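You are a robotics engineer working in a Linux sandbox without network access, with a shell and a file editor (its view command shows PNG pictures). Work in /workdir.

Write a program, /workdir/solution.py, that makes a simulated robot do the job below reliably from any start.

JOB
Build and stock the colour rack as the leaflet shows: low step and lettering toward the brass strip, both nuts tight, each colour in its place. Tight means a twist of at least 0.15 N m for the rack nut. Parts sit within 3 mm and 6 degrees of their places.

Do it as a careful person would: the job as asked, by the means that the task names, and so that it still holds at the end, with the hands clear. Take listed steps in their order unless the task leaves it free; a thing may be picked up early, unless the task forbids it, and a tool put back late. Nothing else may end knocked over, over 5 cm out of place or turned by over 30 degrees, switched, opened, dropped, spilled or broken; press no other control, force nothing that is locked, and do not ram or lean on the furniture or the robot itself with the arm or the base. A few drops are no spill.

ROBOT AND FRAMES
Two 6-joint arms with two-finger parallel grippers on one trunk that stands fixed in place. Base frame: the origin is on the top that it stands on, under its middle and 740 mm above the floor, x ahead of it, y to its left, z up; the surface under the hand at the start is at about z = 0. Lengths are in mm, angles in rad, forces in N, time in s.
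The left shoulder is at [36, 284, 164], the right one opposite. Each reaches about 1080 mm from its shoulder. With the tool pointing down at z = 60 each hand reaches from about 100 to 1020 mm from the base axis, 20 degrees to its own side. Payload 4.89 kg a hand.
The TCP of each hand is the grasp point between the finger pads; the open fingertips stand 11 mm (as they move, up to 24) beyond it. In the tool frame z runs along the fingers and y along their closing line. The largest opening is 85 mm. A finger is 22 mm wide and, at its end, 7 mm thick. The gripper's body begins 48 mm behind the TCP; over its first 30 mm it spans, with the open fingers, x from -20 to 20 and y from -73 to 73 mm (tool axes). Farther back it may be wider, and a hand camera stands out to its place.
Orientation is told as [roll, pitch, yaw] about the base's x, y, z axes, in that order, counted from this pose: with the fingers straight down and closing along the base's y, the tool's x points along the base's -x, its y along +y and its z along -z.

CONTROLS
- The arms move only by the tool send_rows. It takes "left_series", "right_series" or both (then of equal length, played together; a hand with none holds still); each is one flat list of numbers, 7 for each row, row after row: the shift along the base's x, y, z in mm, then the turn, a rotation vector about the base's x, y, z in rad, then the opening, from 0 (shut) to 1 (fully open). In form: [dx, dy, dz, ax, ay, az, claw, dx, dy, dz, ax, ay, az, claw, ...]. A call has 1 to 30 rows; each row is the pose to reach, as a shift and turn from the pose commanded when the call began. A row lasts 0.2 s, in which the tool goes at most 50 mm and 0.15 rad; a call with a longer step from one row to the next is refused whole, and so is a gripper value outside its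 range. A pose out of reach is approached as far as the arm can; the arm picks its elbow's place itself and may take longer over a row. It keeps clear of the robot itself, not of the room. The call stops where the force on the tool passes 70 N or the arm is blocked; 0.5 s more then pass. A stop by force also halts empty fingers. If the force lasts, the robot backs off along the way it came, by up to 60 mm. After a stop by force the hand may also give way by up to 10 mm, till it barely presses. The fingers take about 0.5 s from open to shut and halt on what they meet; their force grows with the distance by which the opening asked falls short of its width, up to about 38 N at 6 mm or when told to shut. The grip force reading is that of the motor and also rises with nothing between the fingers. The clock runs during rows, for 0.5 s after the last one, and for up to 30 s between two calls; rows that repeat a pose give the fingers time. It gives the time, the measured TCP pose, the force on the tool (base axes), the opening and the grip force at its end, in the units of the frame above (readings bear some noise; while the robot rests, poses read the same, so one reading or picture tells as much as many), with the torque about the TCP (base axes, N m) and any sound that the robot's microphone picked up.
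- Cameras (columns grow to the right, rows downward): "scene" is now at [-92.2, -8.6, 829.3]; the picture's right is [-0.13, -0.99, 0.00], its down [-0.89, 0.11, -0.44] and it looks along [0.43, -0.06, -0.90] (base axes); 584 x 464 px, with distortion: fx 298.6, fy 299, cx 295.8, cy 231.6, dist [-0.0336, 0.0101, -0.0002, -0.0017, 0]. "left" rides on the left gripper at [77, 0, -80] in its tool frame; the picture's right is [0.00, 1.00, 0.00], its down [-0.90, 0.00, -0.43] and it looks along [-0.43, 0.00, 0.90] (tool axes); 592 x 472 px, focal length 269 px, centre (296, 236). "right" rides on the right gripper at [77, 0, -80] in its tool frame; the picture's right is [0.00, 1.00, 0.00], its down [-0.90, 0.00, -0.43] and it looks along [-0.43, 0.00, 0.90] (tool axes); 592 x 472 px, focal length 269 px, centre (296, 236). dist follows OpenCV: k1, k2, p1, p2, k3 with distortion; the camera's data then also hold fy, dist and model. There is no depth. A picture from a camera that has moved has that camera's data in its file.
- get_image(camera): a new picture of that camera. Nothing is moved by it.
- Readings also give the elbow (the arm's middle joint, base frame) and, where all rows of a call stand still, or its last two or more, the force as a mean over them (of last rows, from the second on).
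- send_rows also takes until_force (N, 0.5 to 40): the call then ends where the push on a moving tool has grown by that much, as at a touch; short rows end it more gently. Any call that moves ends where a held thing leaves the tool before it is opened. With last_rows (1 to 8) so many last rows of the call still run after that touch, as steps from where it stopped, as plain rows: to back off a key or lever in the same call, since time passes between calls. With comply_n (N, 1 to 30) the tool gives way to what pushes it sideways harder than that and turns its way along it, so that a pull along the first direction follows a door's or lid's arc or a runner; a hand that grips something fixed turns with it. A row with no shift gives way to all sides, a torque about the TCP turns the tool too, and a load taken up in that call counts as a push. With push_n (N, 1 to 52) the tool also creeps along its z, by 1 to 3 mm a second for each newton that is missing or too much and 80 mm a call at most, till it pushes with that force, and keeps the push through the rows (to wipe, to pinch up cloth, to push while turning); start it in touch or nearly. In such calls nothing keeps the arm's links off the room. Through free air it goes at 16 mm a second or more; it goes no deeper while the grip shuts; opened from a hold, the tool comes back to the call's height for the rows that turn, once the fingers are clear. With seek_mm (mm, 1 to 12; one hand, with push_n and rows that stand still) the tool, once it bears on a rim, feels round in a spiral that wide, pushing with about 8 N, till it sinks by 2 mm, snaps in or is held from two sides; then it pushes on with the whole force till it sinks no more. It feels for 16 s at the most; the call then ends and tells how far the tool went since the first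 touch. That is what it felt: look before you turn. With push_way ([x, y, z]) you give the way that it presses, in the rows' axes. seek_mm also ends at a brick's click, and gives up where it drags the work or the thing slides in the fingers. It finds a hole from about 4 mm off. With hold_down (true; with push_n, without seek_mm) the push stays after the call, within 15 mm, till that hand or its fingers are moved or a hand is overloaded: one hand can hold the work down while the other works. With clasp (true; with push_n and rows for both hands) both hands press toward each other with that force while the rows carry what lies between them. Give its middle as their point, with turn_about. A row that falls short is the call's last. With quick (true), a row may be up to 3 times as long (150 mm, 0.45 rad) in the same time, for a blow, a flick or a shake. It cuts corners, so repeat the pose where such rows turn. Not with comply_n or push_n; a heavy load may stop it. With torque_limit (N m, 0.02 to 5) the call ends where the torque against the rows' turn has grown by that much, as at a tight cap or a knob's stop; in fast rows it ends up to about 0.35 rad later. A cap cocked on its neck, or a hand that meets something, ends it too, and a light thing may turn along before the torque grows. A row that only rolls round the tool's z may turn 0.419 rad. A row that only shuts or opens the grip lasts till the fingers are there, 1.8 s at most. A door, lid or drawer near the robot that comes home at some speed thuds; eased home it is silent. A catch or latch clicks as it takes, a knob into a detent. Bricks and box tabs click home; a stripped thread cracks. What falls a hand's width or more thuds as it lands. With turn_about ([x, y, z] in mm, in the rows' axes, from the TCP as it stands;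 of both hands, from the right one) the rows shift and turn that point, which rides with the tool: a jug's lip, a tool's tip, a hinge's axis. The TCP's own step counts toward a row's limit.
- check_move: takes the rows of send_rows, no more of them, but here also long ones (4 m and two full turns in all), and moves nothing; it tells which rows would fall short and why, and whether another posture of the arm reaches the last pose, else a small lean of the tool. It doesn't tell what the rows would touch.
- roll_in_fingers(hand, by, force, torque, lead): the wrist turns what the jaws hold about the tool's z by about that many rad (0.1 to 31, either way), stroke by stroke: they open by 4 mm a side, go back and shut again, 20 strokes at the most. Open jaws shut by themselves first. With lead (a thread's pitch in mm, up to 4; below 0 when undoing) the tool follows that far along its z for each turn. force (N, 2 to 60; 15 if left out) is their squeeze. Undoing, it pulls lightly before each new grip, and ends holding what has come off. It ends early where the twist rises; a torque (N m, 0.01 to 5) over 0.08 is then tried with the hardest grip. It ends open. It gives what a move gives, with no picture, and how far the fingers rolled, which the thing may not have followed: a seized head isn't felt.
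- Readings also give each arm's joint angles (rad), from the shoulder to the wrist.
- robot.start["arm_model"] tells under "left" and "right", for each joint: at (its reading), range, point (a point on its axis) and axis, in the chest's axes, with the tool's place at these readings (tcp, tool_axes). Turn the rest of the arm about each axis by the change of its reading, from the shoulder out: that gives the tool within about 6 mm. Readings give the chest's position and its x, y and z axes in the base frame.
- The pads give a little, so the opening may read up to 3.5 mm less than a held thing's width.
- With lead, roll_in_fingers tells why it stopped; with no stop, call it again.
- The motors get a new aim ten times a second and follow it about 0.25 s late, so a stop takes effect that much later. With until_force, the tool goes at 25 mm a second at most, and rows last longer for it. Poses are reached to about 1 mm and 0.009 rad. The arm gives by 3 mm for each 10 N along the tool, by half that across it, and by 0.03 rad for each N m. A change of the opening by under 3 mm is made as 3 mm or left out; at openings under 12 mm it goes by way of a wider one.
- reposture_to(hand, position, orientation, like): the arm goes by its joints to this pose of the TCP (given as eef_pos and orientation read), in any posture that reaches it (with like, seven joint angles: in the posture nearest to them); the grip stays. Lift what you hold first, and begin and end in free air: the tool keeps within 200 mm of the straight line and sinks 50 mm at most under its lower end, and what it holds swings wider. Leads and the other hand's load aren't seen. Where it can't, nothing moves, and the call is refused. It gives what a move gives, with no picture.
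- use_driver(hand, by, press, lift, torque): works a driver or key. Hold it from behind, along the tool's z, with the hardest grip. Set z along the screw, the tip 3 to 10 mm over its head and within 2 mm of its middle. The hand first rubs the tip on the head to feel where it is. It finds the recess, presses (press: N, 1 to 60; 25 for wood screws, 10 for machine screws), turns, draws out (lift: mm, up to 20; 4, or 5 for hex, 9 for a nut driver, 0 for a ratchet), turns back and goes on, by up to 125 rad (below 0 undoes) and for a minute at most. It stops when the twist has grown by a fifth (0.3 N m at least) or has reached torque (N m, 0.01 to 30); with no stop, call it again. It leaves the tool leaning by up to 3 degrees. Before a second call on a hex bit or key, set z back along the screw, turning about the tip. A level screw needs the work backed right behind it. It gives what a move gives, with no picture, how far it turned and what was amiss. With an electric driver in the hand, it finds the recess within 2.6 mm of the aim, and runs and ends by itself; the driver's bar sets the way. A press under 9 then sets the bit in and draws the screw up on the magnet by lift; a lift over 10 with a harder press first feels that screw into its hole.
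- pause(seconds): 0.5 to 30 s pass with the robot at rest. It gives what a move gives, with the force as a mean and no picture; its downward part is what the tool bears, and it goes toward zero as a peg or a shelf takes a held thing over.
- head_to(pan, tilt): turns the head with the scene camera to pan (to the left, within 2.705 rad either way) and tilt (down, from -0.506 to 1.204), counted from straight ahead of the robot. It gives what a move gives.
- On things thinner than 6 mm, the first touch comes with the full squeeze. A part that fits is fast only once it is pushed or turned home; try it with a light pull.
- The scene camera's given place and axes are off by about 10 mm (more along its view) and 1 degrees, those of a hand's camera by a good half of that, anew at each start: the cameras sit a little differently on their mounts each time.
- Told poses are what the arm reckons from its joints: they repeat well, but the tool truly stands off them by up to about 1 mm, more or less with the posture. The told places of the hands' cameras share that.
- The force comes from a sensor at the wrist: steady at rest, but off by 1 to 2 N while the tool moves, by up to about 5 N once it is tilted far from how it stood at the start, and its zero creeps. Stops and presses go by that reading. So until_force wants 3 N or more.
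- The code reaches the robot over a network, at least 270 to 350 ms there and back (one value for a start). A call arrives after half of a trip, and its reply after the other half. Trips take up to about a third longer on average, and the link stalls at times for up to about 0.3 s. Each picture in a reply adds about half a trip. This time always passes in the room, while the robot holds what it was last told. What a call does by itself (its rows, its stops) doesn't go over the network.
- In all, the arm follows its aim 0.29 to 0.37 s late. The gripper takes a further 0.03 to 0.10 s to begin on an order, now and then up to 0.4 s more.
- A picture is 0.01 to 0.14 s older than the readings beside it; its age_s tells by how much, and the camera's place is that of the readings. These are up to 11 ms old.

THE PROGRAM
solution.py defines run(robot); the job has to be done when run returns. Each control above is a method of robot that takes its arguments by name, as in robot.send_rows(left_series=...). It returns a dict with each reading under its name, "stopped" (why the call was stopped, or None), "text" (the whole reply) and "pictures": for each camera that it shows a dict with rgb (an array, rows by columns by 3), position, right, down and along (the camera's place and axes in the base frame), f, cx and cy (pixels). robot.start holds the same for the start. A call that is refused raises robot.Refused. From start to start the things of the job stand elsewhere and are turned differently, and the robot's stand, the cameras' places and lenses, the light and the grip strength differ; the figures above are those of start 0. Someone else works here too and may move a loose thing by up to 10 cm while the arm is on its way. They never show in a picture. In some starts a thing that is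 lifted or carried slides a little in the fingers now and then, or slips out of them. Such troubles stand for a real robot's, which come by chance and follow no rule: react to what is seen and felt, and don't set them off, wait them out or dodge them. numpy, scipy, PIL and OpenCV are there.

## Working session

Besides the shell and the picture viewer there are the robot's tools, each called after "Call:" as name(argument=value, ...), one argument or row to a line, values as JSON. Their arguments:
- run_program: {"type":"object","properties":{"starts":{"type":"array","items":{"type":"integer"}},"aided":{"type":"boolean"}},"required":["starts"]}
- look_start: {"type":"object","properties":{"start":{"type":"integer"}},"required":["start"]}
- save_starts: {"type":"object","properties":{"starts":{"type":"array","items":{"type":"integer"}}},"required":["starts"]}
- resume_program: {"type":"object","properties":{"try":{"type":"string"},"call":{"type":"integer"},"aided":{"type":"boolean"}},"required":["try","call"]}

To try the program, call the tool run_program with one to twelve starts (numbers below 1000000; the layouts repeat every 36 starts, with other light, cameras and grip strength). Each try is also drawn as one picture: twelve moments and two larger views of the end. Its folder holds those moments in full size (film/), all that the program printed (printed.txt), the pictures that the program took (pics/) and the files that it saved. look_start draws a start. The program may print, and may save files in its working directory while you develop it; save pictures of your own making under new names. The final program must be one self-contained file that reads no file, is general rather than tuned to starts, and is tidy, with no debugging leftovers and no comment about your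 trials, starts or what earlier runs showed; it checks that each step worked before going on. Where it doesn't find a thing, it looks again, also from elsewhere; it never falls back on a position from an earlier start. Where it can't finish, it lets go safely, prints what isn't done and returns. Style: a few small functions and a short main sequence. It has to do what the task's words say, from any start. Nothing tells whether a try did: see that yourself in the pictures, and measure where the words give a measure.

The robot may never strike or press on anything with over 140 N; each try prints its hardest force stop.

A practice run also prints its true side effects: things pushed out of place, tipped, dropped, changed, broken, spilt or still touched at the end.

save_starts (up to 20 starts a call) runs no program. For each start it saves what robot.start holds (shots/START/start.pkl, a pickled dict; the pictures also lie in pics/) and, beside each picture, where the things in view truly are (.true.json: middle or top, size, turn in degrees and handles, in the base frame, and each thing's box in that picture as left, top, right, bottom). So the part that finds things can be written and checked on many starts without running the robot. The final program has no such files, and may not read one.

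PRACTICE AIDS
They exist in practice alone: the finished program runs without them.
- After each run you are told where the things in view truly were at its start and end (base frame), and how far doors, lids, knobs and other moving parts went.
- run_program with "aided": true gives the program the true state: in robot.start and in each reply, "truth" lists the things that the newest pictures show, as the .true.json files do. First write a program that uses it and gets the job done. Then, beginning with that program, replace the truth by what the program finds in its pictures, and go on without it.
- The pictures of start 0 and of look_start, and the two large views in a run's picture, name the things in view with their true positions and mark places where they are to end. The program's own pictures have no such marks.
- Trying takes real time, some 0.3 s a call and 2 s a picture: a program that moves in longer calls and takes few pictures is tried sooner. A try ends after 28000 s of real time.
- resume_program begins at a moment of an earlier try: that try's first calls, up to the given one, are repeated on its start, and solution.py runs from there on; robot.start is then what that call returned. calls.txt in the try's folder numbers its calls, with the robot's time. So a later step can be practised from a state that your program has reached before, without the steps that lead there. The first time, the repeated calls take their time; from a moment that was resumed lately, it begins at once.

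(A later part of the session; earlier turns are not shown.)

```bash
cd /workdir; cat src/30_vision.py src/40_world.py
```

```text
# ---------------------------------------------------------------- seeing

MOUNT = np.array([[0, .90345, .4287, -76.9], [1, 0, 0, 0], [0, .4287, -.90345, 80.1], [0, 0, 0, 1]])
SHADES = {'dark': (-.3, -.5, -.2), 'light': (.3, .5, .2), 'ink': (-.1, -.5, -.4), 'black': (-.3, -.5, -.2),
          'silver': (-1.7, .3, 2.2), 'rose': (.6, -1.5, .9)}


def weights(colour):
    """The mix of red, green and blue that sets a colour off from grey."""
    if colour in SHADES:
        return np.float32(SHADES[colour])
    rgb = np.array(colorsys.hsv_to_rgb(COLOURS[colour][0] / 360, COLOURS[colour][1], 1))
    return np.float32(unit(rgb - rgb.mean()) * 1.5)


def likeness(rgb, colour):
    """How much each pixel looks like a colour, from 0 to 1."""
    hue, saturation, value = cv2.split(cv2.cvtColor(np.float32(rgb), cv2.COLOR_RGB2HSV))
    if colour == 'black':
        return np.clip((.55 - value) / .25, 0, 1) * (saturation < .3)
    wanted, strength = COLOURS[colour]
    off = ((hue - wanted + 180) % 360 - 180) / (9 + 2 / strength)
    return np.exp(-off ** 2) * np.interp(saturation / strength, (.3, .75, 1.4, 2.2), (0, 1, 1, 0)).astype(np.float32)


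class View:
    """A picture from a hand's camera, with the camera's corrected pose."""

    def __init__(self, picture, arm):
        self.arm, self.opening = arm, arm.opening
        self.told = np.eye(4)
        axes = np.column_stack([picture[key] for key in ('right', 'down', 'along')])
        self.told[:3, :3] = Rotation.from_matrix(axes).as_matrix()
        self.told[:3, 3] = picture['position']
        self.focal, self.centre = picture['f'], np.array([picture['cx'], picture['cy']]) - .5
        self.rgb = np.asarray(picture['rgb'], np.float32)
        self.hidden = np.zeros(self.rgb.shape[:2], np.uint8)
        pixels = self.rgb[:270:3, ::3].reshape(-1, 3)
        self.rgb /= np.median(pixels[np.ptp(pixels, axis=1) < .25 * pixels.max(1)], axis=0) + 1

    @property
    def hand(self):
        return self.arm.frame_error @ self.told @ inv(MOUNT)

    @property
    def camera(self):
        return self.arm.frame_error @ self.told @ self.arm.mount_error

    def project(self, points, camera=None):
        local = apply(inv(self.camera if camera is None else camera), points)
        return local[..., :2] / np.maximum(local[..., 2:], 1) * self.focal + self.centre

    def shows(self, points):
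        return (sample(np.float32(self.hidden), self.project(points)[None]) == 0).all()

    def distance(self, points):
        return np.linalg.norm(points - self.camera[:3, 3])

    def hide(self, points):
        """Leave out the part of the picture that a convex body covers."""
        hull = cv2.convexHull(np.clip(self.project(points), -3000, 3000).round().astype(np.int32))
        cv2.fillConvexPoly(self.hidden, hull, 1)
        cv2.polylines(self.hidden, [hull], True, 1, 3)

    def hide_hand(self, other=None):
        """Leave out the fingers of the hand that took the picture, or of the other arm."""
        pose, opening = (other.pose, other.opening) if other else (self.hand, self.opening)
        for box in hand_boxes(opening)[:-2]:
            self.hide(apply(pose, corners(box)))
        return self

    def cue(self, colour, strict=False):
        """One number for each pixel, higher on things of that colour; NaN where the picture is hidden."""
        if strict and colour in COLOURS:
            image = likeness(cv2.blur(self.rgb, (3, 3)), colour)
        else:
            image = self.rgb @ weights(colour) * (4 if strict else 1)
        image[self.hidden > 0] = np.nan
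        return image


def sample(image, pixels):
    return cv2.remap(image, np.float32(pixels), None, cv2.INTER_LINEAR, borderValue=(np.nan,) * 4)


class Map:
    """What several views show on level planes round a pose."""

    def __init__(self, views, around, span, step=3.):
        self.views, self.around, self.step, self.rays = views, around, step, {}
        self.axes = [np.arange(-half, half + 1, step) for half in span]

    def layer(self, images, z):
        """The images as they fall on the plane at height z, the nearer views counting more."""
        grid = np.stack(np.meshgrid(*self.axes, z, indexing='ij'), -1)[:, :, 0]
        total = count = 0
        for view, image in zip(self.views, images):
            to_camera = inv(view.camera) @ self.around
            x, y, depth = cv2.split(cv2.transform(np.float32(grid), to_camera[:3]))
            scale = np.float32(view.focal) / np.maximum(depth, 1)
            values = sample(image, cv2.merge([x * scale, y * scale]) + np.float32(view.centre))
            weight = np.isfinite(values) / (x * x + y * y + depth * depth)
            total, count = total + cv2.patchNaNs(values, 0) * weight, count + weight
        return np.float32(total / np.where(count > 1e-6, count, np.nan))

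    def search(self, probes, turns=(0.,), count=1):
        """The poses at which a part's probes show best, each with a score of up to 1. A probe is a colour, points
        that should have it, and as many points nearby that should not."""
        margin = int(max(np.linalg.norm(outer[:, :2], axis=1).max() for _, _, outer in probes) / self.step) + 3
        rows, columns = map(len, self.axes)
        layers = {}
        for colour in {probe[0] for probe in probes}:
            images = [view.cue(colour, strict=True) for view in self.views]
            for z in {z for probe in probes if probe[0] == colour for z in np.vstack(probe[1:])[:, 2].round()}:
                layers[colour, z] = np.pad(self.layer(images, z), margin, constant_values=np.nan)

        def window(colour, point):
            i, j = (point[:2] / self.step).round().astype(int) + margin
            return layers[colour, point[2].round()][i:i + rows, j:j + columns]

        best, best_turn = np.full((rows, columns), -1.), np.zeros((rows, columns))
        for turn in turns:
            score = sum(np.clip(cv2.patchNaNs(window(colour, a) - window(colour, b), 0), -1, 1)
                        for colour, *pairs in probes for a, b in zip(*apply(frame(yaw=turn), pairs)))
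            score /= sum(len(probe[1]) for probe in probes)
            best_turn[score > best] = turn
            best = np.maximum(best, score)
        found = []
        for _ in range(count):
            i, j = np.unravel_index(best.argmax(), best.shape)
            x, y = self.axes[0][i], self.axes[1][j]
            found.append((self.around @ frame(x, y, yaw=best_turn[i, j]), best[i, j]))
            best[np.hypot(*np.meshgrid(self.axes[0] - x, self.axes[1] - y, indexing='ij')) < 28] = -1
        return found


def match(view, shape, pose, reach):
    """For the shape's edge points in view: each point, the pixel at which an edge crosses its normal, that normal,
    and whether the edge is distinct."""
    offsets = np.arange(-reach - 1.5, reach + 1.6, .5)
    groups = shape(apply(inv(pose), view.camera[:3, 3]))
    images = {colour: view.cue(colour) for colour in {group[0] for group in groups}}
    parts = [[np.zeros((0, 3)), np.zeros((0, 2)), np.zeros((0, 2)), np.zeros(0, bool)]]
    for colour, points, along, out in groups:
        pixels = view.project(apply(pose, points))
        tangents = unit(view.project(apply(pose, points + along)) - pixels)
        normals = tangents[:, ::-1] * [1, -1]
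        normals *= np.sign(((view.project(apply(pose, points + out)) - pixels) * normals).sum(1))[:, None]
        lines = pixels[:, None] + offsets[:, None] * normals[:, None]
        profile = np.mean([sample(images[colour], lines + k * tangents[:, None]) for k in (-1, 0, 1)], 0)
        shown = np.isfinite(profile).all(1)
        profile = np.nan_to_num(profile)
        fall = profile[:, :-4] + profile[:, 1:-3] - profile[:, 3:-1] - profile[:, 4:]
        peak = 1 + (fall * (1 - .3 * (offsets[2:-2] / reach) ** 2))[:, 1:-1].argmax(1)
        before, best, after = [fall[np.arange(len(fall)), peak + k] for k in (-1, 0, 1)]
        fine = np.clip(.5 * (after - before) / np.maximum(2 * best - before - after, 1e-6), -1, 1)
        hits = pixels + (offsets[2:-2][peak] + .5 * fine)[:, None] * normals
        parts.append([values[shown] for values in (points, hits, normals, best > .07)])
    return [np.concatenate(column) for column in zip(*parts)]


def misfit(view, matched, pose, camera=None):
    points, hits, normals, distinct = matched
    return ((view.project(apply(pose, points), camera) - hits) * normals).sum(1) * distinct


def agreement(views, shape, pose):
    """The share of a shape's edges in view that the pictures show where the pose puts them."""
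    matches = [match(view, shape, pose, 2) for view in views]
    agree = np.concatenate([(abs(misfit(view, matched, pose)) < 1) & matched[3]
                            for view, matched in zip(views, matches)])
    return agree.sum() / max(len(agree), 16)


def refine(views, shape, pose, slack=(5, 5, 0, 0, 0, .1), reaches=(6, 3, 2)):
    """Fit a shape's edges to pictures; slack is how far the pose may be off in each of its own six coordinates."""
    free = np.flatnonzero(slack)
    scale, step = np.eye(6)[:, free] * np.array(slack)[free], np.zeros(len(free))

    def moved(values):
        return pose @ frame(*scale @ values)

    def errors(values, matches, usual):
        off = np.concatenate([misfit(view, matched, moved(values)) for view, matched in zip(views, matches)])
        return np.r_[np.sign(off) * usual * np.sqrt(np.log1p((off / usual) ** 2)), values]

    for reach in reaches:
        matches = [match(view, shape, moved(step), reach) for view in views]
        step = least_squares(errors, step, max_nfev=15, args=(matches, .2 * reach)).x
    return moved(step)


def spot_plinth(view, around, span, turn):
    """The plinth's pose as one view shows it, with a camera that may sit well off its told place."""
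    found = [Map([view], raised(around, z), span).search(PLINTH.probes, np.arange(-turn, turn, .03))[0]
             for z in range(-28, 29, 7)]
    return refine([view], plinth_edges, max(found, key=lambda item: item[1])[0], (5, 5, 5, .03, .03, .1))


def calibrate(arm, views, plinth):
    """Find how the camera truly sits on the hand from views of the plinth and the open fingers. Gives the
    plinth's pose."""
    sightings = [(view, plinth_edges, spot_plinth(view, plinth, (140, 170), .09)) for view in views]
    start, plinth = arm.mount_error, frame(*plinth[:2, 3], yaw=coords(plinth)[YAW])
    scale, values = np.array([8, 8, 8, .012, .012, .012, 20, 20, 1, .1]), np.zeros(10)

    def unpack(values):
        full = values * scale
        return start @ frame(*full[:6]), plinth @ frame(*full[6:9], yaw=full[9])

    def errors(values):
        mount, pose = unpack(values)
        return np.concatenate([misfit(view, matched, pose if shape is plinth_edges else view.hand,
                                      arm.frame_error @ view.told @ mount)
                               for (view, shape, _), matched in zip(sightings, matches)] + [.5 * values])

    for loss, reach in ('soft_l1', 2), ('soft_l1', 5), ('cauchy', 2), ('cauchy', 2):
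        matches = [match(*sighting, reach) for sighting in sightings]
        values = least_squares(errors, values, loss=loss, f_scale=.4).x
        arm.mount_error, pose = unpack(values)
        sightings = [(view, plinth_edges, pose) for view in views] + [(view, finger_edges, view.hand) for view in views]
    return pose


# ---------------------------------------------------------------- what stands where

TABLE, TABLE_SPAN = frame(300, -150), (350, 690)


def face_forward(views, pose):
    """The board's pose with the lettering on its -y face, as the view that sees a face best tells it."""
    def squareness(view):
        eye = apply(inv(pose), view.camera[:3, 3]) - (0, 0, 114)
        return view.shows(apply(pose, [(0, 0, 114)])) * abs(eye[1]) / (eye @ eye)

    view = max(views, key=squareness)
    side = np.sign(apply(inv(pose), view.camera[:3, 3])[1])
    band, plain = (sample(view.cue('light'), view.project(apply(pose, skin([((-90, 90), (2 * side,) * 2, zs)], 2.)))[None])
                   for zs in ((109, 119), (75, 85)))
    lettered = np.nanpercentile(band, 85) > 1.4 * np.nanpercentile(plain, 85)
    return pose if lettered == (side < 0) else pose @ frame(yaw=np.pi)


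@dataclass(eq=False)
class Part:
    kind: Kind
    place: np.ndarray = None    # its pose in the finished rack
    supports: Sequence = ()     # the parts that it then rests on
    pose: np.ndarray = None     # where it was last seen
    home: np.ndarray = None     # where it last stood loose
    installed: bool = False
    tried: list = field(default_factory=list)   # the poses of the hand that have reached for it


class World:
    """The parts, in the leaflet's order, and the fixed things round them."""

    def __init__(self):
        self.plinth = Part(PLINTH, np.eye(4), installed=True)
        self.sides = [Part(SIDE, frame(4, y, 2), [self.plinth]) for y in (SIDE_Y, -SIDE_Y)]
        self.shelves = [Part(SHELF, frame(x, 0, z, yaw=np.pi / 2), self.sides) for x, z in STEPS]
        self.nuts = [Part(NUT, frame(STEPS[2][0], side.place[1, 3], 105), [side]) for side in self.sides]
        self.board = Part(BOARD, frame(74.6, 0, 75, yaw=-np.pi / 2), self.sides)
        self.stock = []
        self.fixed = skin(MAST, 10.)

    @property
    def parts(self):
        return self.sides + self.shelves + self.nuts + [self.board] + self.stock

    @property
    def known(self):
        return [part for part in [self.plinth] + self.parts if part.pose is not None]

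    @property
    def rack(self):
        return [part for part in self.known if part.installed]

    def obstacles(self, but=None):
        parts = [apply(part.pose, part.kind.points) for part in self.known if part is not but]
        stands = [apply(part.home, part.kind.stand_points) for part in self.parts if part.home is not None]
        return np.vstack([self.fixed] + parts + stands)

    def target(self, part):
        """The pose in which a part sits on its supports as they now stand."""
        nominal = self.plinth.pose @ part.place
        contacts = np.array([part.place[:3, 3]] * len(part.supports))
        if len(contacts) == 2:
            contacts[:, 1] = SIDE_Y, -SIDE_Y
        shifts = np.array([apply(inv(self.plinth.pose) @ support.pose @ inv(support.place), point) - point
                           for support, point in zip(part.supports, contacts)])
        turn = (shifts[-1, 0] - shifts[0, 0]) / (2 * SIDE_Y)
        return frame(*self.plinth.pose[:3, :2] @ shifts.mean(0)[:2]) @ nominal @ frame(yaw=turn)

    def shape(self, parts, about):
        """The edges of several parts in one frame, without those that other parts hide."""
        poses = {part: inv(about) @ part.pose for part in parts}
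        screens = [(part, part.pose, part.kind.boxes) for part in self.known] + [
            (None, part.home, part.kind.stand) for part in self.parts if part.home is not None]
        screens = [(part, inv(pose) @ about, boxes) for part, pose, boxes in screens if gap(pose, about) < 350]

        def edges(eye):
            groups = []
            for part in parts:
                own = moved_edges(part.kind.shape(apply(inv(poses[part]), eye)), poses[part])
                points = np.vstack([group[1] for group in own])
                hidden = np.zeros(len(points), bool)
                for other, into, boxes in screens:
                    for box in boxes if other is not part else ():
                        hidden |= hidden_by(box, apply(into, eye), apply(into, points))
                shown = np.split(~hidden, np.cumsum([len(group[1]) for group in own]))
                groups += [(group[0], *(values[keep] for values in group[1:]))
                           for group, keep in zip(own, shown) if keep.any()]
            return groups
        return edges

    def fit(self, views, parts, slack, about=None, reaches=(6, 3, 2)):
        """Move parts as one until their edges match the pictures. Gives the share of edges that then agree."""
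        about = parts[0].pose if about is None else about
        shape = self.shape(parts, about)
        fitted = refine(views, shape, about, slack, reaches)
        for part in parts:
            part.pose = fitted @ inv(about) @ part.pose
        return agreement(views, shape, fitted)

    def fit_rack(self, views):
        """Fit the rack as it stands so far. Gives the share of its edges that agree."""
        before, rack = self.plinth.pose, self.rack
        agree = self.fit(views, [part for part in rack if not part.kind.round], (3, 3, 1, 0, 0, .02), level(before))
        for part in rack:
            if part.kind.round:
                part.pose = self.plinth.pose @ inv(before) @ part.pose
        return agree

    def fit_loose(self, views, part, reaches=(6, 3, 2)):
        """Fit a part that stands on the table or in its stand."""
        slack = (5, 5, 0, .03 * (part.kind is BOARD), 0, .1 * (not part.kind.round))
        return self.fit(views, [part], slack, reaches=reaches)

    def find(self, views, part, around=TABLE, span=TABLE_SPAN, least=.05):
        """Search pictures for a loose part, anywhere but where the others are. Gives whether it was found."""
        kind, last, found = part.kind, (part.pose, part.home), []
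        others = [other for other in self.known if other is not part and other.kind is not PLINTH]
        for pose, score in Map(views, frame(*around[:2, 3], kind.rest), span, 4.).search(kind.probes, kind.turns, 8):
            middle = apply(pose, [(0, 0, kind.top / 2)])
            near = sorted((view for view in views if view.shows(middle)), key=lambda view: view.distance(middle))
            if near and score > .1 and all(clearance(o.kind.boxes, o.pose, middle) > 9 for o in others):
                part.pose = part.home = pose
                found.append((score * self.fit_loose(near[:4], part, (5, 2)), part.pose))
        score, pose = max(found, key=lambda item: item[0], default=(0, None))
        part.pose, part.home = last
        if score > least:
            part.pose = part.home = face_forward(views, pose) if kind is BOARD else pose
        return score > least

    def read_leaflet(self, views):
        """Find the leaflet behind the plinth and read from its plan which colour goes where."""
        probes = [('ink', DISCS.reshape(-1, 3), DISCS.reshape(-1, 3) + (0, way * 9.55, 0)) for way in (-1, 1)]
        (leaflet, _), = Map(views, self.plinth.pose @ frame(160), (70, 150), 2.).search(probes, np.arange(-.3, .31, .1))
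        leaflet = refine(views, plan_edges, leaflet, (3, 3, 0, 0, 0, .1), (4, 2))
        if agreement(views, plan_edges, leaflet) < .85:
            return False
        self.fixed = np.vstack([self.fixed, apply(leaflet, skin(BACKDROP, 14.))])
        for shelf, kinds, discs in reversed(list(zip(self.shelves, ROWS, DISCS))):
            spots = apply(leaflet, discs[:, None] + apply(LEAN, ring(4.2, 0, 12)))
            rgb = np.nanmedian(np.hstack([sample(view.rgb, view.project(spots)) for view in views]), 1)
            fits = np.array([likeness(rgb[None], colour)[0] for colour in kinds])
            for kind, column in zip(kinds.values(), linear_sum_assignment(-fits)[1]):
                self.stock.append(Part(kind, shelf.place @ frame(POCKETS[column], 0, 5, yaw=-np.pi / 2), [shelf]))
        return True
```

```bash
cd /workdir; cat src/50_arm.py
```

```text
# ---------------------------------------------------------------- moving

WRIST_HEIGHT, WRIST_OFFSET = 242., 134.
FOOT = np.vstack([ring(76, z) for z in range(0, 240, 15)])
SHOULDER = skin([((-62, 62), (0, 205), (100, 230))], 15.)


class Arm:
    """One arm with its hand and camera. `pose` is where the hand is, `aim` where it was last told to be."""

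    def __init__(self, robot, name):
        self.robot, self.name, self.side = robot, name, 1 if name == 'left' else -1
        self.base = np.add(robot.start['arm_model'][name]['point'][0], robot.start['chest position'])[:2]
        self.mount_error, self.frame_error, self.bias = np.eye(4), np.eye(4), np.zeros(3)
        self.reply, self.claw = robot.start, 1.
        self.aim = self.pose
        self.load = self.hold = None    # the part that it holds, and how
        self.grip = None                # that part's pose in the hand's frame

    @property
    def pose(self):
        position = self.reply[self.name + '_eef_pos'] + self.bias
        return self.frame_error @ frame(*position, *self.reply[self.name + '_orientation'])

    @property
    def opening(self):
        return self.reply[self.name + '_opening']

    @property
    def gripping(self):
        """Whether the fingers stand as far apart as their hold needs."""
        return -min(4, .6 * self.hold.width) < self.opening - self.hold.width < 3

    @property
    def parking(self):
        return self.from_polar(self.side * 2.5, 380, 560, 0, 0, self.side * 2.)

    @property
    def parked(self):
        return gap(self.aim, self.parking) < 20

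    def shift_frame(self, shift):
        self.frame_error, self.aim = shift @ self.frame_error, shift @ self.aim

    def look(self):
        view = View(self.robot.get_image(camera=self.name)['pictures'][self.name], self)
        offset = view.hand[:3, 3] - self.pose[:3, 3]
        self.bias += inv(self.frame_error)[:3, :3] @ offset
        self.aim = frame(*offset) @ self.aim
        return view

    def series(self, poses):
        rows, turn = [], np.zeros(3)
        for pose in poses:
            short = Rotation.from_matrix(pose[:3, :3] @ self.aim[:3, :3].T).as_rotvec()
            turn = min((short, short - 2 * np.pi * unit(short)), key=lambda way: np.linalg.norm(way - turn))
            rows += [*(pose[:3, 3] - self.aim[:3, 3]), *turn, self.claw]
        return {self.name + '_series': [float(value) for value in rows]}

    def can(self, *legs):
        """Whether the arm gets through these lists of poses without meeting the robot."""
        poses = [pose for leg in legs for pose in leg[::-(len(leg) * len(legs) // 28 + 1)][::-1]]
        try:
            return 'every row is in reach' in self.robot.check_move(**self.series(poses))['text']
        except self.robot.Refused:
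            return False

    def send(self, poses, **options):
        """Run through closely spaced poses. Gives the reason if the robot stopped early."""
        for first in range(0, len(poses), 30):
            part = poses[first:first + 30]
            self.reply = self.robot.send_rows(**self.series(part), **options)
            error = coords(inv(part[-1]) @ self.pose)
            on_course = abs(error[:3]).max() < 1.5 and abs(error[3:]).max() < .015 and not self.reply['stopped']
            self.aim = part[-1] @ frame(*error / 2) if on_course else self.pose
            if self.reply['stopped']:
                return self.reply['stopped']

    def follow(self, poses, **options):
        """Run through poses in free air."""
        stopped = self.send(poses + poses[-1:], **options)
        if stopped or np.linalg.norm(self.pose[:3, 3] - poses[-1][:3, 3]) > 5:
            raise Trouble(f'the {self.name} hand did not arrive: {stopped or "out of reach"}')

    def go(self, goal, stride=42., **options):
        self.follow(line(self.aim, goal, stride), **options)

    def press(self, depth):
        """Aim that much deeper than where the hand is held up."""
        goal = raised(self.aim, -depth)
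        if not self.send([goal] * 2):
            self.aim = goal

    def set_opening(self, width):
        self.claw = float(np.clip(width / 85, 0, 1))
        self.press(0)

    def polar(self, pose):
        """The wrist's bearing, distance and height from the arm's foot, then the hand's roll, pitch and yaw, the
        yaw counted so that it lies within the last joint's range."""
        x, y, z = apply(pose, (0, 0, WRIST_HEIGHT)) - np.r_[self.base, 0]
        bearing, distance, (roll, pitch, yaw) = np.arctan2(y, x), np.hypot(x, y), coords(pose)[3:]
        facing = self.facing(bearing, distance)
        return np.array([bearing, distance, z, roll, pitch, facing + wrap(yaw - facing)])

    def facing(self, bearing, distance):
        """The way that the shoulder turns the arm."""
        return bearing + self.side * np.arcsin(min(1, WRIST_OFFSET / distance))

    def from_polar(self, bearing, distance, z, roll, pitch, yaw):
        x, y = self.base + distance * np.array([np.cos(bearing), np.sin(bearing)])
        return frame(x, y, z, roll, pitch, yaw) @ frame(z=-WRIST_HEIGHT)

    def shoulder(self, pose):
        """Points on the shoulder while the hand is at a pose."""
        return apply(frame(*self.base, yaw=self.facing(*self.polar(pose)[:2])), SHOULDER * (1, -self.side, 1))

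    def strain(self, pose):
        """How awkward a pose is for the arm, from 0 (easy) on; over 1 it is out of reach."""
        bearing, distance, *_, yaw = self.polar(pose)
        return max(0, (330 - distance) / 125, (distance - 720) / 180, abs(yaw - self.facing(bearing, distance)) - 2)

    def arc(self, start, goal, stride=42.):
        """Poses from one to another, nearly straight but keeping away from the arm's own foot."""
        a, b = self.polar(start), self.polar(goal)
        ends = [end[1] * np.exp(1j * end[0]) for end in (a, b)]
        for count in range(int(max(abs(b[YAW] - a[YAW]) / .14, gap(start, goal) / stride)) + 1, 300):
            steps = np.linspace(a, b, count + 1)
            steps[:, 1] = np.maximum(abs(np.linspace(*ends, count + 1)), min(a[1], b[1], 380))
            poses = [self.from_polar(*step) for step in steps]
            if all(np.linalg.norm(q[:3, 3] - p[:3, 3]) <= stride and np.trace(p[:3, :3].T @ q[:3, :3]) > 2.982
                   for p, q in zip(poses, poses[1:])):
                return poses[1:]

    def detours(self, start, goal):
        """Ways between two poses: the direct one first, then some that turn the hand farther from the foot."""
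        yield self.arc(start, goal)
        a, b = self.polar(start), self.polar(goal)
        for distance in (450, 560):
            stops = [start] + [self.from_polar(end[0], distance, *end[2:]) for end in (a, b) if end[1] < distance]
            if len(stops) > 1:
                yield [pose for p, q in zip(stops, stops[1:] + [goal]) for pose in self.arc(p, q)]


def sight(target, yaw, tilt, distance):
    """The hand's pose from which its camera sees a point in the free part of its picture, along a ray that
    heads toward yaw and is tilted from the vertical."""
    ray = frame(*target, pitch=-tilt, yaw=yaw)
    return ray @ frame(z=distance, pitch=.16) @ frame(*-MOUNT[:3, 3])
```

```bash
cd /workdir; cat src/60_job.py
```

```text
# ---------------------------------------------------------------- the job

SURVEY = [((170, -320), -2.2, .45), ((150, 100), -1.57, .15), ((500, 330), 0, .3), ((320, 540), 0, 0)]
CALIBRATION = [(0, 1.3, .25, 320), (50, 0, .1, 260), (0, 0, .65, 260), (-50, 0, .1, 260), (0, -1.3, .25, 320)]
SPREAD, RELEASE = 11., 7.   # how much wider than a part the fingers open to take it and to let it go
TWIST, THREAD = .22, .8     # the nuts' torque in N m, and their pitch


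class Job:
    def __init__(self, robot):
        self.robot, self.world = robot, World()
        self.arms = [Arm(robot, name) for name in ('right', 'left')]

    # -- getting about

    @property
    def busy(self):
        return max(self.arms, key=lambda arm: gap(arm.aim, arm.parking))

    def other(self, arm):
        return self.arms[arm is self.arms[0]]

    def room(self, arm, poses, opening, part=None, grip=None):
        """The least room round a hand at these poses, and round the part if it is carried."""
        points, other = self.world.obstacles(but=part), self.other(arm)
        robot = np.vstack([FOOT + (*arm.base, 0), FOOT + (*other.base, 0), other.shoulder(other.aim)])
        least = min(clearance(hand_boxes(opening), pose, points) for pose in poses)
        if grip is None:
            return least
        return min(least, *(clearance(part.kind.boxes, pose @ grip, np.vstack([points, robot, arm.shoulder(pose)]))
                            for pose in poses))

    def route(self, arm, goal, lowest=0.):
        """The lowest way to a pose that keeps clear of everything, or None."""
        start, tries = arm.aim, 0
        for height in np.arange(max(start[2, 3], goal[2, 3], lowest), 460, 30):
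            a, b = (raised(pose, height - pose[2, 3]) for pose in (start, goal))
            for way in arm.detours(a, b):
                needed = min(18, self.room(arm, [a, b], arm.opening, arm.load, arm.grip) - 1)
                if needed > 3 and self.room(arm, way, arm.opening, arm.load, arm.grip) >= needed:
                    legs = line(start, a), way, line(b, goal)
                    if arm.can(*legs):
                        return sum(legs, [])
                    tries += 1
            if tries > 5:
                break

    def travel(self, arm, goal, lowest=0.):
        poses = self.route(arm, goal, lowest)
        if poses is None:
            raise Trouble(f'the {arm.name} hand has no free way')
        arm.follow(poses)

    def park(self, arm):
        if not arm.parked:
            self.travel(arm, arm.parking)

    def look_from(self, arm, poses, lowest=0.):
        """Views from those of the poses that the arm can get to."""
        for pose in poses:
            way = self.room(arm, [pose], arm.opening, arm.load, arm.grip) > 15 and self.route(arm, pose, lowest)
            if way:
                arm.follow(way)
                yield arm.look()

    # -- finding things

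    def overlook(self, arm):
        poses = [sight((x, y * arm.side, 0), yaw * arm.side, tilt, 430) for (x, y), yaw, tilt in SURVEY]
        return [view.hide_hand() for view in self.look_from(arm, poses, 300)]

    def find_plinth(self, arm):
        for view in self.look_from(arm, [sight((400, y, 0), 0, .2, 430) for y in (-80, -330, 170)], 300):
            pose = spot_plinth(view, frame(400, view.camera[1, 3]), (280, 400), .5)
            if agreement([view], plinth_edges, pose) > .6:
                return level(pose)
        raise Trouble('the plinth was not found')

    def calibrate(self, arm):
        """Fit the arm's camera, and the arm itself, to the plinth. Gives the views taken."""
        plinth = self.world.plinth
        for _ in range(2):
            seen = self.find_plinth(arm)
            poses = [sight(apply(seen, (0, y * arm.side, 18)), heading(seen) + yaw * arm.side, tilt, distance)
                     for y, yaw, tilt, distance in CALIBRATION]
            views = list(self.look_from(arm, poses[:1], 300)) + list(self.look_from(arm, poses[1:]))
            seen = calibrate(arm, views, seen)
            if len(views) > 2 and agreement(views, plinth_edges, seen) > .6:
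                if plinth.pose is not None and gap(plinth.pose, seen) < 6:
                    arm.shift_frame(level(plinth.pose) @ inv(level(seen)))
                plinth.pose = arm.frame_error @ seen
                return [view.hide_hand() for view in views]
        raise Trouble(f'the {arm.name} camera could not be calibrated')

    def read_leaflet(self, arm):
        rack, views = self.world.plinth.pose, []
        poses = [sight(apply(rack, (150, y, 40)), heading(rack), .75, 280) for y in (-10, 60, -90, 140)]
        for view in self.look_from(arm, poses):
            views.append(view.hide_hand())
            if len(views) > 1 and self.world.read_leaflet(views):
                return views
        raise Trouble('the leaflet could not be read')

    def survey(self):
        views = []
        for arm in self.arms:
            self.park(self.other(arm))
            views += self.calibrate(arm)
            if not self.world.stock:
                views += self.read_leaflet(arm)
            views += self.overlook(arm)
        for part in sorted(self.world.parts, key=lambda part: part.kind is NUT):
            self.world.find(views, part)

    def look_for(self, part):
        """Find a part again: round its last place first, then all over the table."""
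        views, arm = [], self.busy
        self.park(self.other(arm))
        arm.claw = 1.
        if part.pose is not None:
            spot = (*part.pose[:2, 3], 20)
            ahead = np.arctan2(*(spot[:2] - arm.base)[::-1])
            for view in self.look_from(arm, [sight(spot, ahead + turn, .4, 330) for turn in (0, 1.1, -1.1)]):
                views.append(view.hide_hand())
                if len(views) > 1 and self.world.find(views, part, part.pose, (190, 190), .12):
                    return
        for arm in (arm, self.other(arm)):
            self.park(self.other(arm))
            views += self.overlook(arm)
            if self.world.find(views, part):
                return
        part.pose = None
        raise Trouble('it was not found')

    # -- taking a part

    def stances(self, arm, part, pose, hold, spread, squareness):
        """The turns about its axis at which a part at a pose can be so held, each after its cost, cheapest first."""
        found = []
        for turn in part.kind.symmetry:
            hand = pose @ frame(yaw=turn) @ hold.pose
            room = arm.strain(hand) < 1 and self.room(arm, [hand, raised(hand, 25)], hold.width + spread, part)
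            if room > 1.5:
                twist = abs(wrap(heading(hand) - heading(self.world.plinth.pose)))
                again = sum(np.allclose(hand[:3, :3], old[:3, :3], atol=.3) and gap(hand, old) < 9 for old in part.tried)
                found.append((arm.strain(hand) + 3 / room + squareness * twist + 2 * again, turn))
        return sorted(found)

    def options(self, part):
        """The ways to fill a part's place: cost, arm, which of the like parts, hold, and its turns as it is
        taken and as it is placed. Of like parts, those that crowd the rack come first."""
        world = self.world
        alike = [loose for loose in world.known if loose.kind is part.kind and not loose.installed]
        for arm, hold in product(self.arms, part.kind.holds):
            placings = self.stances(arm, part, world.target(part), hold, RELEASE, 1 if part.kind.round else .15)[:2]
            for loose in alike if placings else ():
                takings = self.stances(arm, loose, loose.pose, hold, SPREAD, .15)[:5]
                extra = hold.cost + .4 * arm.parked + (part.kind is SHELF) * gap(loose.pose, world.plinth.pose) / 25
                for (taking, spin), (placing, turn) in product(takings, placings):
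                    yield extra + taking + placing, arm, loose, hold, spin, turn

    def plan(self, part):
        """Bring a hand over the part in the best way that is in reach. Gives the arm and the part's turn in the
        rack."""
        for _, arm, loose, hold, spin, turn in sorted(self.options(part), key=lambda option: option[0])[:80]:
            grasp = loose.pose @ frame(yaw=spin) @ hold.pose
            goal = self.world.target(part) @ frame(yaw=turn) @ hold.pose
            over = raised(grasp, part.kind.top - hold.tips + 80)
            self.park(self.other(arm))
            way = arm.can(arm.arc(arm.aim, over), [raised(grasp, -4), over], arm.arc(over, raised(goal, 120)),
                          [goal]) and self.route(arm, over)
            if way:
                part.pose, loose.pose, loose.home, loose.tried, part.tried = (
                    loose.pose, part.pose, part.home, part.tried, loose.tried)
                part.pose = part.home = part.pose @ frame(yaw=spin)
                part.tried.append(grasp)
                arm.hold, arm.claw = hold, (hold.width + SPREAD) / 85
                arm.follow(way)
                return arm, turn
        raise Trouble('it is out of reach')

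    def home_in(self, arm, part, reaches, slack):
        """Correct a loose part's pose from close by."""
        expected = part.pose
        agree = self.world.fit_loose([arm.look().hide_hand()], part, reaches)
        if agree < .4 / len(part.tried) ** .5 or gap(part.pose, expected) > slack:
            part.pose = expected
            raise Trouble('it is not where it was seen')

    def pick(self, arm, part):
        """Come down on a part and grip it."""
        hold, clear = arm.hold, part.kind.top - arm.hold.tips
        self.home_in(arm, part, (9, 4, 2), 8)
        arm.go(raised(part.pose @ hold.pose, clear + 10))
        self.home_in(arm, part, (4, 2), 4)
        arm.go(raised(part.pose @ hold.pose, clear + 4))
        arm.go(part.pose @ hold.pose, 5., until_force=6)
        if not part.kind.stand:
            self.home_in(arm, part, (6, 3, 2), 2.5)
        arm.set_opening(hold.width - 9)
        if not arm.gripping:
            raise Trouble(f'the fingers closed to {arm.opening:.0f} mm')
        arm.load, arm.grip, part.home = part, inv(hold.pose), part.pose

    def lift(self, arm, part):
        """Raise a gripped part, edging away from anything that it would brush on its way up."""
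        def room(shift):
            column = [frame(*shift * min(z / 24, 1)) @ raised(arm.aim, z) for z in (8, 16, 24, 50, 90, 130, 170)]
            return min(self.room(arm, column, arm.opening, part, arm.grip), 8) - shift.any()

        arm.go(raised(arm.aim, 26 if part.kind.stand else 8), 8.)
        for shift in sorted(np.vstack([np.zeros(3), ring(20, 0, 8)]), key=room, reverse=True):
            way = line(arm.aim, frame(*shift) @ raised(arm.aim, 24), 10.)
            if not shift.any() or arm.can(way):
                return arm.follow(way)

    # -- putting it in

    def witness(self, arm):
        """A view of a held part from its side by the other hand, brought into line with the rack."""
        other = self.other(arm)
        middle = apply(arm.aim @ arm.grip, (0, 0, min(45, arm.load.kind.top / 2)))
        ahead = np.arctan2(*(middle[:2] - other.base)[::-1])
        yaws = [heading(arm.aim) + side + turn for side in (-np.pi / 2, np.pi / 2) for turn in (0, -.4, .4)]
        yaws.sort(key=lambda yaw: abs(wrap(yaw - ahead)) + 2 * abs(np.cos(yaw - heading(arm.aim))))
        poses = [sight(middle, yaw, tilt, distance) for tilt, distance in ((.9, 290), (.7, 330)) for yaw in yaws]
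        other.claw = 1.
        for view in self.look_from(other, [pose for pose in poses if other.strain(pose) < 1]):
            self.park(other)
            view.hide_hand().hide_hand(arm)
            rack = level(self.world.plinth.pose)
            seen = refine([view], self.world.shape(self.world.rack, rack), rack, (1, 1, .3, 0, 0, .002), (4, 2))
            view.told = inv(other.frame_error) @ rack @ inv(seen) @ other.frame_error @ view.told
            return [view]
        raise Trouble('the other hand cannot see it')

    def view_rack(self, arm):
        """Look at the whole rack from its front and note how it stands. Gives the view."""
        self.park(self.other(arm))
        rack = self.world.plinth.pose
        poses = [sight(apply(rack, (10, 0, 60)), heading(rack), tilt, distance)
                 for tilt, distance in ((.45, 290), (.3, 320), (.15, 350))]
        for view in self.look_from(arm, poses):
            if arm.load:
                arm.load.pose = view.hand @ arm.grip
            if self.world.fit_rack([view.hide_hand()]) > .5:
                return [view]
        raise Trouble('the rack is not where it was seen')

    def measure(self, arm, part):
        """See where the rack stands and how the part sits in the fingers. The other hand looks too if the part is
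        a plate or has slid."""
        world, kind = self.world, part.kind
        view = arm.look().hide_hand()
        part.pose = expected = view.hand @ arm.grip
        if kind is not SHELF and world.fit_rack([view]) < .3:
            raise Trouble('the rack is not where it was seen')
        if part in world.stock:
            world.fit([view], part.supports, (.5, .5, 0, 0, 0, 0), reaches=(2, 2))
        slack = (3, .3, 0, 0, 0, 0) if kind.round else (3, .3, 2, .004, .03, .004)
        held = 0 if kind.stand else world.fit([view], [part], slack, view.hand, (12, 6, 3, 2))
        if held < .6 or kind.round and gap(part.pose, expected) > 1.2:
            part.pose = expected
            views = self.witness(arm) + [view] * (not kind.stand)
            held = world.fit(views, [part], (5, 0, 5, 0, .06, 0), view.hand, (12, 6, 3, 2))
        if held < .3:
            raise Trouble('it is not seen in the fingers')
        arm.grip = inv(view.hand) @ part.pose

    @staticmethod
    def align(arm, target, height):
        """Hold the part square over a pose. Gives the hand's pose that has the part there."""
        goal = target @ inv(arm.grip)
        for _ in range(4):
            error = abs(coords(inv(goal) @ arm.pose)[3:]).max()
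            if error < (.02 if arm.load.kind.round else .0035):
                break
            if error < .015:
                arm.go(raised(goal, height) @ frame(yaw=.025))
            arm.go(raised(goal, height))
        hand = arm.pose
        return frame(*target[:3, 3] - (hand @ arm.grip)[:3, 3] + hand[:3, 3] - arm.aim[:3, 3]) @ arm.aim

    @staticmethod
    def lower(arm, goal):
        """Let the part down until it bears on something. Gives how far it then is above its goal."""
        near = raised(goal, arm.load.kind.entry + 3.5)
        arm.go(near)
        arm.send(line(near, raised(goal, -2.5), 1.6), until_force=4)
        return arm.pose[2, 3] - goal[2, 3]

    def insert(self, arm, part, turn):
        """Bring a held part to its place and set it in, feeling for the way where it catches."""
        kind = part.kind
        height, seated = kind.entry + (14 if kind.round else 20), 7 if kind is NUT else 3
        aside = frame(y=-22 * np.sign(part.place[1, 3]) * (kind is SIDE))
        for _ in range(3):
            if kind is SHELF:
                self.view_rack(arm)
            self.travel(arm, raised(self.world.target(part) @ aside @ frame(yaw=turn) @ inv(arm.grip), height))
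            self.measure(arm, part)
            goal = self.align(arm, self.world.target(part) @ frame(yaw=turn), height)
            if self.lower(arm, goal) > seated and arm.gripping:
                arm.send([arm.aim] * 3, push_n=10, seek_mm=4, push_way=[0, 0, -1])
            if not arm.gripping:
                raise Trouble('it left the fingers')
            if arm.pose[2, 3] - goal[2, 3] <= seated:
                return self.tighten(arm, goal) if kind is NUT else arm.press(2)
            arm.go(raised(arm.aim, height + goal[2, 3] - arm.aim[2, 3]), 10.)
        raise Trouble('it does not go in')

    def tighten(self, arm, goal):
        """Run a nut down its stud until it takes the torque."""
        for _ in range(7):
            arm.reply = self.robot.roll_in_fingers(hand=arm.name, by=25, force=20, torque=TWIST, lead=THREAD)
            arm.aim, arm.load, arm.grip = arm.pose, None, None
            if 'torque asked for' in (arm.reply['stopped'] or ''):
                return
            if arm.pose[2, 3] < goal[2, 3] - 1:
                arm.go(raised(arm.aim, goal[2, 3] + 1 - arm.pose[2, 3]))
        raise Trouble('it does not get tight')

    @staticmethod
    def release(arm, part):
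        """Open the fingers and draw them up."""
        arm.load = arm.grip = None
        arm.set_opening(max(arm.hold.width + RELEASE, 14))
        arm.go(raised(arm.aim, part.kind.top - arm.hold.tips + 20), 15.)
        arm.hold = None

    def inspect(self, arm, part):
        """Check by sight that a part sits in its place, and note how the rack stands now."""
        world, kind = self.world, part.kind
        part.pose = world.target(part)
        if kind.round:
            views = [arm.look().hide_hand()]
            world.fit_rack(views)
        else:
            arm.claw = 1.
            views = self.view_rack(arm)
        part.pose = world.target(part)
        agree = world.fit(views, [part], kind.play, reaches=(4, 2))
        middle = (0, 0, kind.top / 2)
        if agree < .35 or np.linalg.norm(apply(part.pose, middle) - apply(world.target(part), middle)) > 3:
            raise Trouble('it does not sit in its place')
        part.installed = True
        for built in () if kind.round else world.rack[1:]:
            if not built.kind.round:
                built.pose = world.plinth.pose @ level(inv(world.plinth.pose) @ built.pose, built.place[2, 3])
                world.fit(views, [built], (1, 1, 0, 0, 0, .01), reaches=(2, 2))

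    # -- the whole

    def let_go(self, part):
        """Put back what a hand still holds, and draw the hand clear."""
        for arm in self.arms:
            if arm.load and arm.gripping:
                height = part.kind.entry + 20
                self.travel(arm, raised(part.home @ inv(arm.grip), height))
                self.lower(arm, self.align(arm, part.home, height))
            if arm.load:
                part.pose = arm.pose @ arm.grip
            if arm.hold:
                self.release(arm, part)

    def install(self, part):
        """Take a part and put it in its place; when a step fails, find it again and start anew."""
        for attempt in range(5):
            try:
                if attempt or part.pose is None:
                    self.look_for(part)
                arm, turn = self.plan(part)
                self.pick(arm, part)
                self.lift(arm, part)
                self.insert(arm, part, turn)
                self.release(arm, part)
                return self.inspect(arm, part)
            except Trouble as error:
                trouble = error
                self.let_go(part)
        raise Trouble(f'the {part.kind.name} is not in the rack: {trouble}')


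def run(robot):
    job = Job(robot)
    try:
        job.survey()
        for part in job.world.parts:
            job.install(part)
        for arm in job.arms:
            job.park(arm)
    except Trouble as trouble:
        print('Not done:', trouble)
```

```bash
cd /workdir; cat dev/trace.py; cat dev/lg.sh; ls runs; ls runs/021_start1 | head -50; nproc; free -g
```

```text
# ======== dev tracing (not part of the solution)
import functools, pickle, sys, os, time as _time
np.set_printoptions(precision=2, suppress=True, linewidth=200)
_S = {'n': 0, 'clock': 0}
def _log(*a): print('[%d %.0fs]' % (_S['n'], _S['clock']), *a, flush=True)
class _Robot:
    def __init__(s, r): s._r = r; s.start = r.start; s.Refused = r.Refused
    def __getattr__(s, name):
        def call(**k):
            _S['n'] += 1
            rep = getattr(s._r, name)(**k); _S['clock'] = rep.get('clock', _S['clock'])
            if rep.get('truth') and name == 'get_image': _S.setdefault('truth', {}).update({(t['name'], i): (_S['n'], t['centre'], t['yaw'], t['tilt']) for t in rep['truth'] for i in [[u for u in rep['truth'] if u['name'] == t['name']].index(t)]}); pickle.dump(rep['truth'], open('truth%04d.pkl' % _S['n'], 'wb'))
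            opts = {a: b for a, b in k.items() if 'series' not in a}
            if name == 'check_move':
                if 'every row is in reach' not in rep['text']: _log('   no:', rep['text'][:110].replace('\n', ' '))
            elif name != 'get_image':
                t = rep['text']; extra = [x for x in rep if x not in s.start and x not in ('stopped', 'text', 'pictures') and not x.startswith(('left_', 'right_')) and 'joints allow' not in x and 'stopped in' not in x]
                h = k.get('hand') or ('left' if 'left_series' in k else 'right')
                if rep['stopped'] or 'seek_mm' in k or name != 'send_rows' or extra:
                    _log('  ', name, opts, 'z %.1f' % rep[h + '_eef_pos'][2], 'F', rep[h + '_wrist_force'], 'open', rep[h + '_opening'], (rep['stopped'] or '')[:90 if 'until_force' in k else 400], {x: rep[x] for x in extra},
                         ' | '.join(l for l in t.split('\n') if not l.startswith(('left_', 'right_', 'clock', 'chest', 'head')) and 'joints allow' not in l)[:500] if name != 'send_rows' or 'seek_mm' in k else '')
            return rep
        return call
def _wrap(cls, name, before=None, after=None):
    f = getattr(cls, name)
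    @functools.wraps(f)
    def g(self, *a, **k):
        m = before(self, *a, **k) if before else None
        try: r = f(self, *a, **k)
        except Trouble as t:
            if not hasattr(t, 'told'): t.told = 1; _log('!!', name, t)
            raise
        if after: after(self, m, r, *a, **k)
        return r
    setattr(cls, name, g)
def _fit_after(w, before, r, views, parts, slack, about=None, reaches=None):
    caller = sys._getframe(2).f_code.co_name
    if caller == 'fit_loose' and sys._getframe(3).f_code.co_name == 'find': return
    d = coords(inv(before) @ parts[0].pose)
    _log('   fit', caller, parts[0].kind.name, views[0].arm.name, 'agree %.2f' % r, d[:3], (d[3:] * 1000).round())
    ref = parts[0].pose; im = _draw(views[0], w.shape(parts, ref), ref)
    cv2.imwrite('f%04d_%s_%s.jpg' % (_S['n'], caller, parts[0].kind.name.split()[-1]), im, [1, 88])
def _draw(view, shape, pose):
    im = np.clip(view.rgb * 150, 0, 255).astype(np.uint8)[:, :, ::-1].copy()
    im = cv2.resize(im, None, fx=2, fy=2, interpolation=cv2.INTER_CUBIC)
    m = match(view, shape, pose, 2); px = view.project(apply(pose, m[0])); e = misfit(view, m, pose)
    for p, ok, er in zip(px, m[3], e):
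        cv2.circle(im, tuple(np.round(((p + .5) * 2 - .5) * 16).astype(int)), 22, (0, 255, 0) if ok and abs(er) < 1 else (0, 0, 255), -1, cv2.LINE_AA, 4)
    return im[::-1, ::-1]
_wrap(World, 'fit', lambda w, views, parts, *a, **k: parts[0].pose, _fit_after)
_wrap(World, 'find', None, lambda w, m, r, views, part, *a: (not r or a) and _log('find', part.kind.name, r, part.pose is not None and coords(part.pose)))
_wrap(Job, 'survey', None, lambda j, m, r: _log('survey', *['%s(%d,%d)' % (p.kind.name.split()[0], *p.pose[:2, 3]) for p in j.world.known]))
def _save(j, part):
    w = j.world; i = w.parts.index(part); _log('==== part', i, part.kind.name)
    st = {'fixed': w.fixed, 'poses': [(p.kind.name, p.place, p.pose, p.installed) for p in [w.plinth] + w.parts], 'homes': [p.home for p in w.parts], 'n': _S['n'],
          'arms': [{k: getattr(a, k) for k in ('mount_error', 'frame_error', 'bias', 'claw', 'aim')} for a in j.arms]}
    pickle.dump(st, open('state%02d.pkl' % i, 'wb'))
_wrap(Job, 'install', _save)
_wrap(Job, 'plan', None, lambda j, m, r, part: _log(' plan', r[0].name, 'hand', coords(part.pose @ r[0].hold.pose), 'w', r[0].hold.width, 'x %.0f' % r[0].hold.pose[0, 3], 'turn %.2f' % r[1]))
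_wrap(Job, 'pick', None, lambda j, m, r, arm, *a: _log(' picked, opening', arm.opening, 'F', arm.reply[arm.name + '_wrist_force']))
_lower = Job.lower
def _low(arm, goal):
    r = _lower(arm, goal); _log(' lower: short %.1f' % r, 'F', arm.reply[arm.name + '_wrist_force']); return r
Job.lower = staticmethod(_low)
_wrap(Job, 'inspect', None, lambda j, m, r, arm, part: _log(' seated', coords(inv(j.world.plinth.pose @ part.place) @ part.pose) * [1, 1, 1, 100, 100, 100]))
def _sent(arm, m, r, poses, **k):
    e = arm.pose[:3, 3] - poses[-1][:3, 3]
    if not r and np.linalg.norm(e) > 2 and not k: _log('   off course', arm.name, e, 'F', arm.reply[arm.name + '_wrist_force'], 'bias', arm.bias)
_wrap(Arm, 'send', None, _sent)
_wrap(Arm, 'look', lambda a: a.bias.copy(), lambda a, m, r: np.linalg.norm(a.bias - m) > 1 and _log('   bias jump', a.name, a.bias - m))
for _n in ('insert', 'look_for', 'measure', 'travel', 'lift', 'let_go'): _wrap(Job, _n)
_real_print = print
_OUT = open('log.txt', 'w')
def _log(*a): _real_print('[%d %.0fs]' % (_S['n'], _S['clock']), *a, file=_OUT, flush=True)
_run = run
RESUME = LAST = None
def run(robot):
    robot = _Robot(robot)
    if RESUME:
        st = pickle.loads(RESUME); _S['n'] = st['n']
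        def survey(j):
            w = j.world; w.fixed = st['fixed']; kinds = {k.name: (k, s) for r, s in zip(ROWS, w.shelves) for k in r.values()}
            w.stock = [Part(kinds[n][0], pl, [kinds[n][1]]) for n, pl, _, _ in st['poses'][9:]]
            for p, (n, pl, pose, inst) in zip([w.plinth] + w.parts, st['poses']): p.pose, p.installed = pose, inst
            for a, d in zip(j.arms, st['arms']): a.__dict__.update(d)
            for p, h in zip(w.parts, st.get('homes', [])): p.home = h
        Job.survey = survey
    inst = Job.install
    def install(j, part):
        if part.installed: return
        if LAST is not None and j.world.parts.index(part) > LAST: raise Trouble('dev stop')
        return inst(j, part)
    Job.install = install
    _run(robot)
#!/bin/bash
# compact log view: dev/lg.sh RUNDIR [from-call] [to-call]
awk -v a=${2:-0} -v b=${3:-99999} '{n=substr($1,2)+0} n>=a && n<=b' $1/log.txt | grep -v "fit inspect\|   no: \|'until_force': 4} z" | sed -e 's/stopped in row [0-9]* ([a-z]* hand): //g; s/; the commanded pose is now the measured one//g; s/  */ /g; s/fit_loose //; s/{.hand.*0.8}//; s/{.push_n.*-1\]}/SEEK/' | cut -c1-${W:-150}
002_start1
004_start0
005_start0
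006_start0
007_start0
008_start0
009_start2
009_start8
010_start1
010_start3
010_start4
010_start5
010_start6
010_start8
011_start3
012_start3
013_start1
013_start4
014_start4
015_start4
016_start4
017_start0
017_start1
017_start2
017_start5
017_start6
017_start7
018_start2
019_start7
020_start0
020_start1
021_start0
021_start1
022_start0
023_start1
calls.txt
f0079_fit_loose_side.jpg
f0081_fit_loose_side.jpg
f0115_fit_loose_side.jpg
f0117_fit_loose_side.jpg
f0132_fit_rack_plinth.jpg
f0132_measure_side.jpg
f0148_fit_loose_side.jpg
f0150_fit_loose_side.jpg
f0165_fit_rack_plinth.jpg
f0165_measure_side.jpg
f0221_fit_loose_side.jpg
film
film.png
log.txt
pics
printed.txt
solution.py
state00.pkl
truth0006.pkl
truth0009.pkl
truth0012.pkl
truth0015.pkl
truth0018.pkl
truth0021.pkl
truth0024.pkl
truth0027.pkl
truth0030.pkl
truth0033.pkl
truth0036.pkl
truth0039.pkl
truth0042.pkl
truth0048.pkl
truth0051.pkl
truth0054.pkl
truth0057.pkl
truth0060.pkl
truth0063.pkl
truth0066.pkl
truth0069.pkl
truth0072.pkl
truth0075.pkl
truth0079.pkl
truth0081.pkl
truth0093.pkl
truth0096.pkl
truth0099.pkl
truth0102.pkl
truth0105.pkl
truth0108.pkl
2
               total        used        free      shared  buff/cache   available
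Mem:               3           0           3           0           0           3
Swap:              0           0           0
```

```bash
cd /workdir; W=220 dev/lg.sh runs/023_start1 | head -60; tail -30 solution.py | cut -c1-200
```

```text
[75 0s] ==== part 0 side
[78 142s] plan left hand [355.1 21.74 80.7 0. 0. -0.05] w 6 x 22 turn 0.00
[79 142s] fit side left agree 0.95 [-0.48 -0.21 0. ] [ 0. 0. -2.]
[81 145s] fit side left agree 0.83 [-0.21 -0.24 0. ] [0. 0. 0.]
[84 152s] picked, opening 6.0 F [0.3, 0.1, 0.5]
[87 156s] peek lifted hand [354.38 21.15 130.41] open 6.0 grip 26.5 [([337.0, 75.0, 62.0], 0), ([334.0, 23.0, 111.0], 0)]
[89 159s] send_rows {} z 113.1 F [0.1, 0.1, -0.3] open 0.0 the held thing left the tool {} 
[89 159s] !! travel the left hand did not arrive: the held thing left the tool
[91 163s] !! install the side is not in the rack: dev
def _log(*a): _real_print('[%d %.0fs]' % (_S['n'], _S['clock']), *a, file=_OUT, flush=True)
_run = run
RESUME = LAST = None
def run(robot):
    robot = _Robot(robot)
    if RESUME:
        st = pickle.loads(RESUME); _S['n'] = st['n']
        def survey(j):
            w = j.world; w.fixed = st['fixed']; kinds = {k.name: (k, s) for r, s in zip(ROWS, w.shelves) for k in r.values()}
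            w.stock = [Part(kinds[n][0], pl, [kinds[n][1]]) for n, pl, _, _ in st['poses'][9:]]
            for p, (n, pl, pose, inst) in zip([w.plinth] + w.parts, st['poses']): p.pose, p.installed = pose, inst
            for a, d in zip(j.arms, st['arms']): a.__dict__.update(d)
            for p, h in zip(w.parts, st.get('homes', [])): p.home = h
        Job.survey = survey
    inst = Job.install
    def install(j, part):
        if part.installed: return
        if LAST is not None and j.world.parts.index(part) > LAST: raise Trouble('dev stop')
        return inst(j, part)
    Job.install = install
    _run(robot)
LAST = 1
import zlib,base64; RESUME = zlib.decompress(base64.b64decode(b'eJxkvVGMVGmW5xdJZahcEktkihKFqcwiSBWCzKrqnYfUKKUoeePcJnioscdet72inzZ6Z2bltrzTW1mMyiNiUQqUdq4EVoqNEsabDwEP9ANaMmZdmfawDxnV5qERIxQqHiofjJRC
def _peek(j, arm, tag):
    r = j.robot.get_image(camera=arm.name)
    _log('  peek', tag, 'hand', arm.pose[:3, 3], 'open', arm.opening, 'grip', arm.reply[arm.name + '_finger_force'], [(x['centre'], x['tilt']) for x in r['truth'] if 'side' in x['name']])
_wrap(Job, 'lift', None, lambda j, m, r, arm, part: _peek(j, arm, 'lifted'))
_wrap(Job, 'measure', lambda j, arm, part: _peek(j, arm, 'arrived'))
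def _stop(j, part): raise SystemExit
Job.look_for = lambda j, part: (_ for _ in ()).throw(Trouble('dev'))
```

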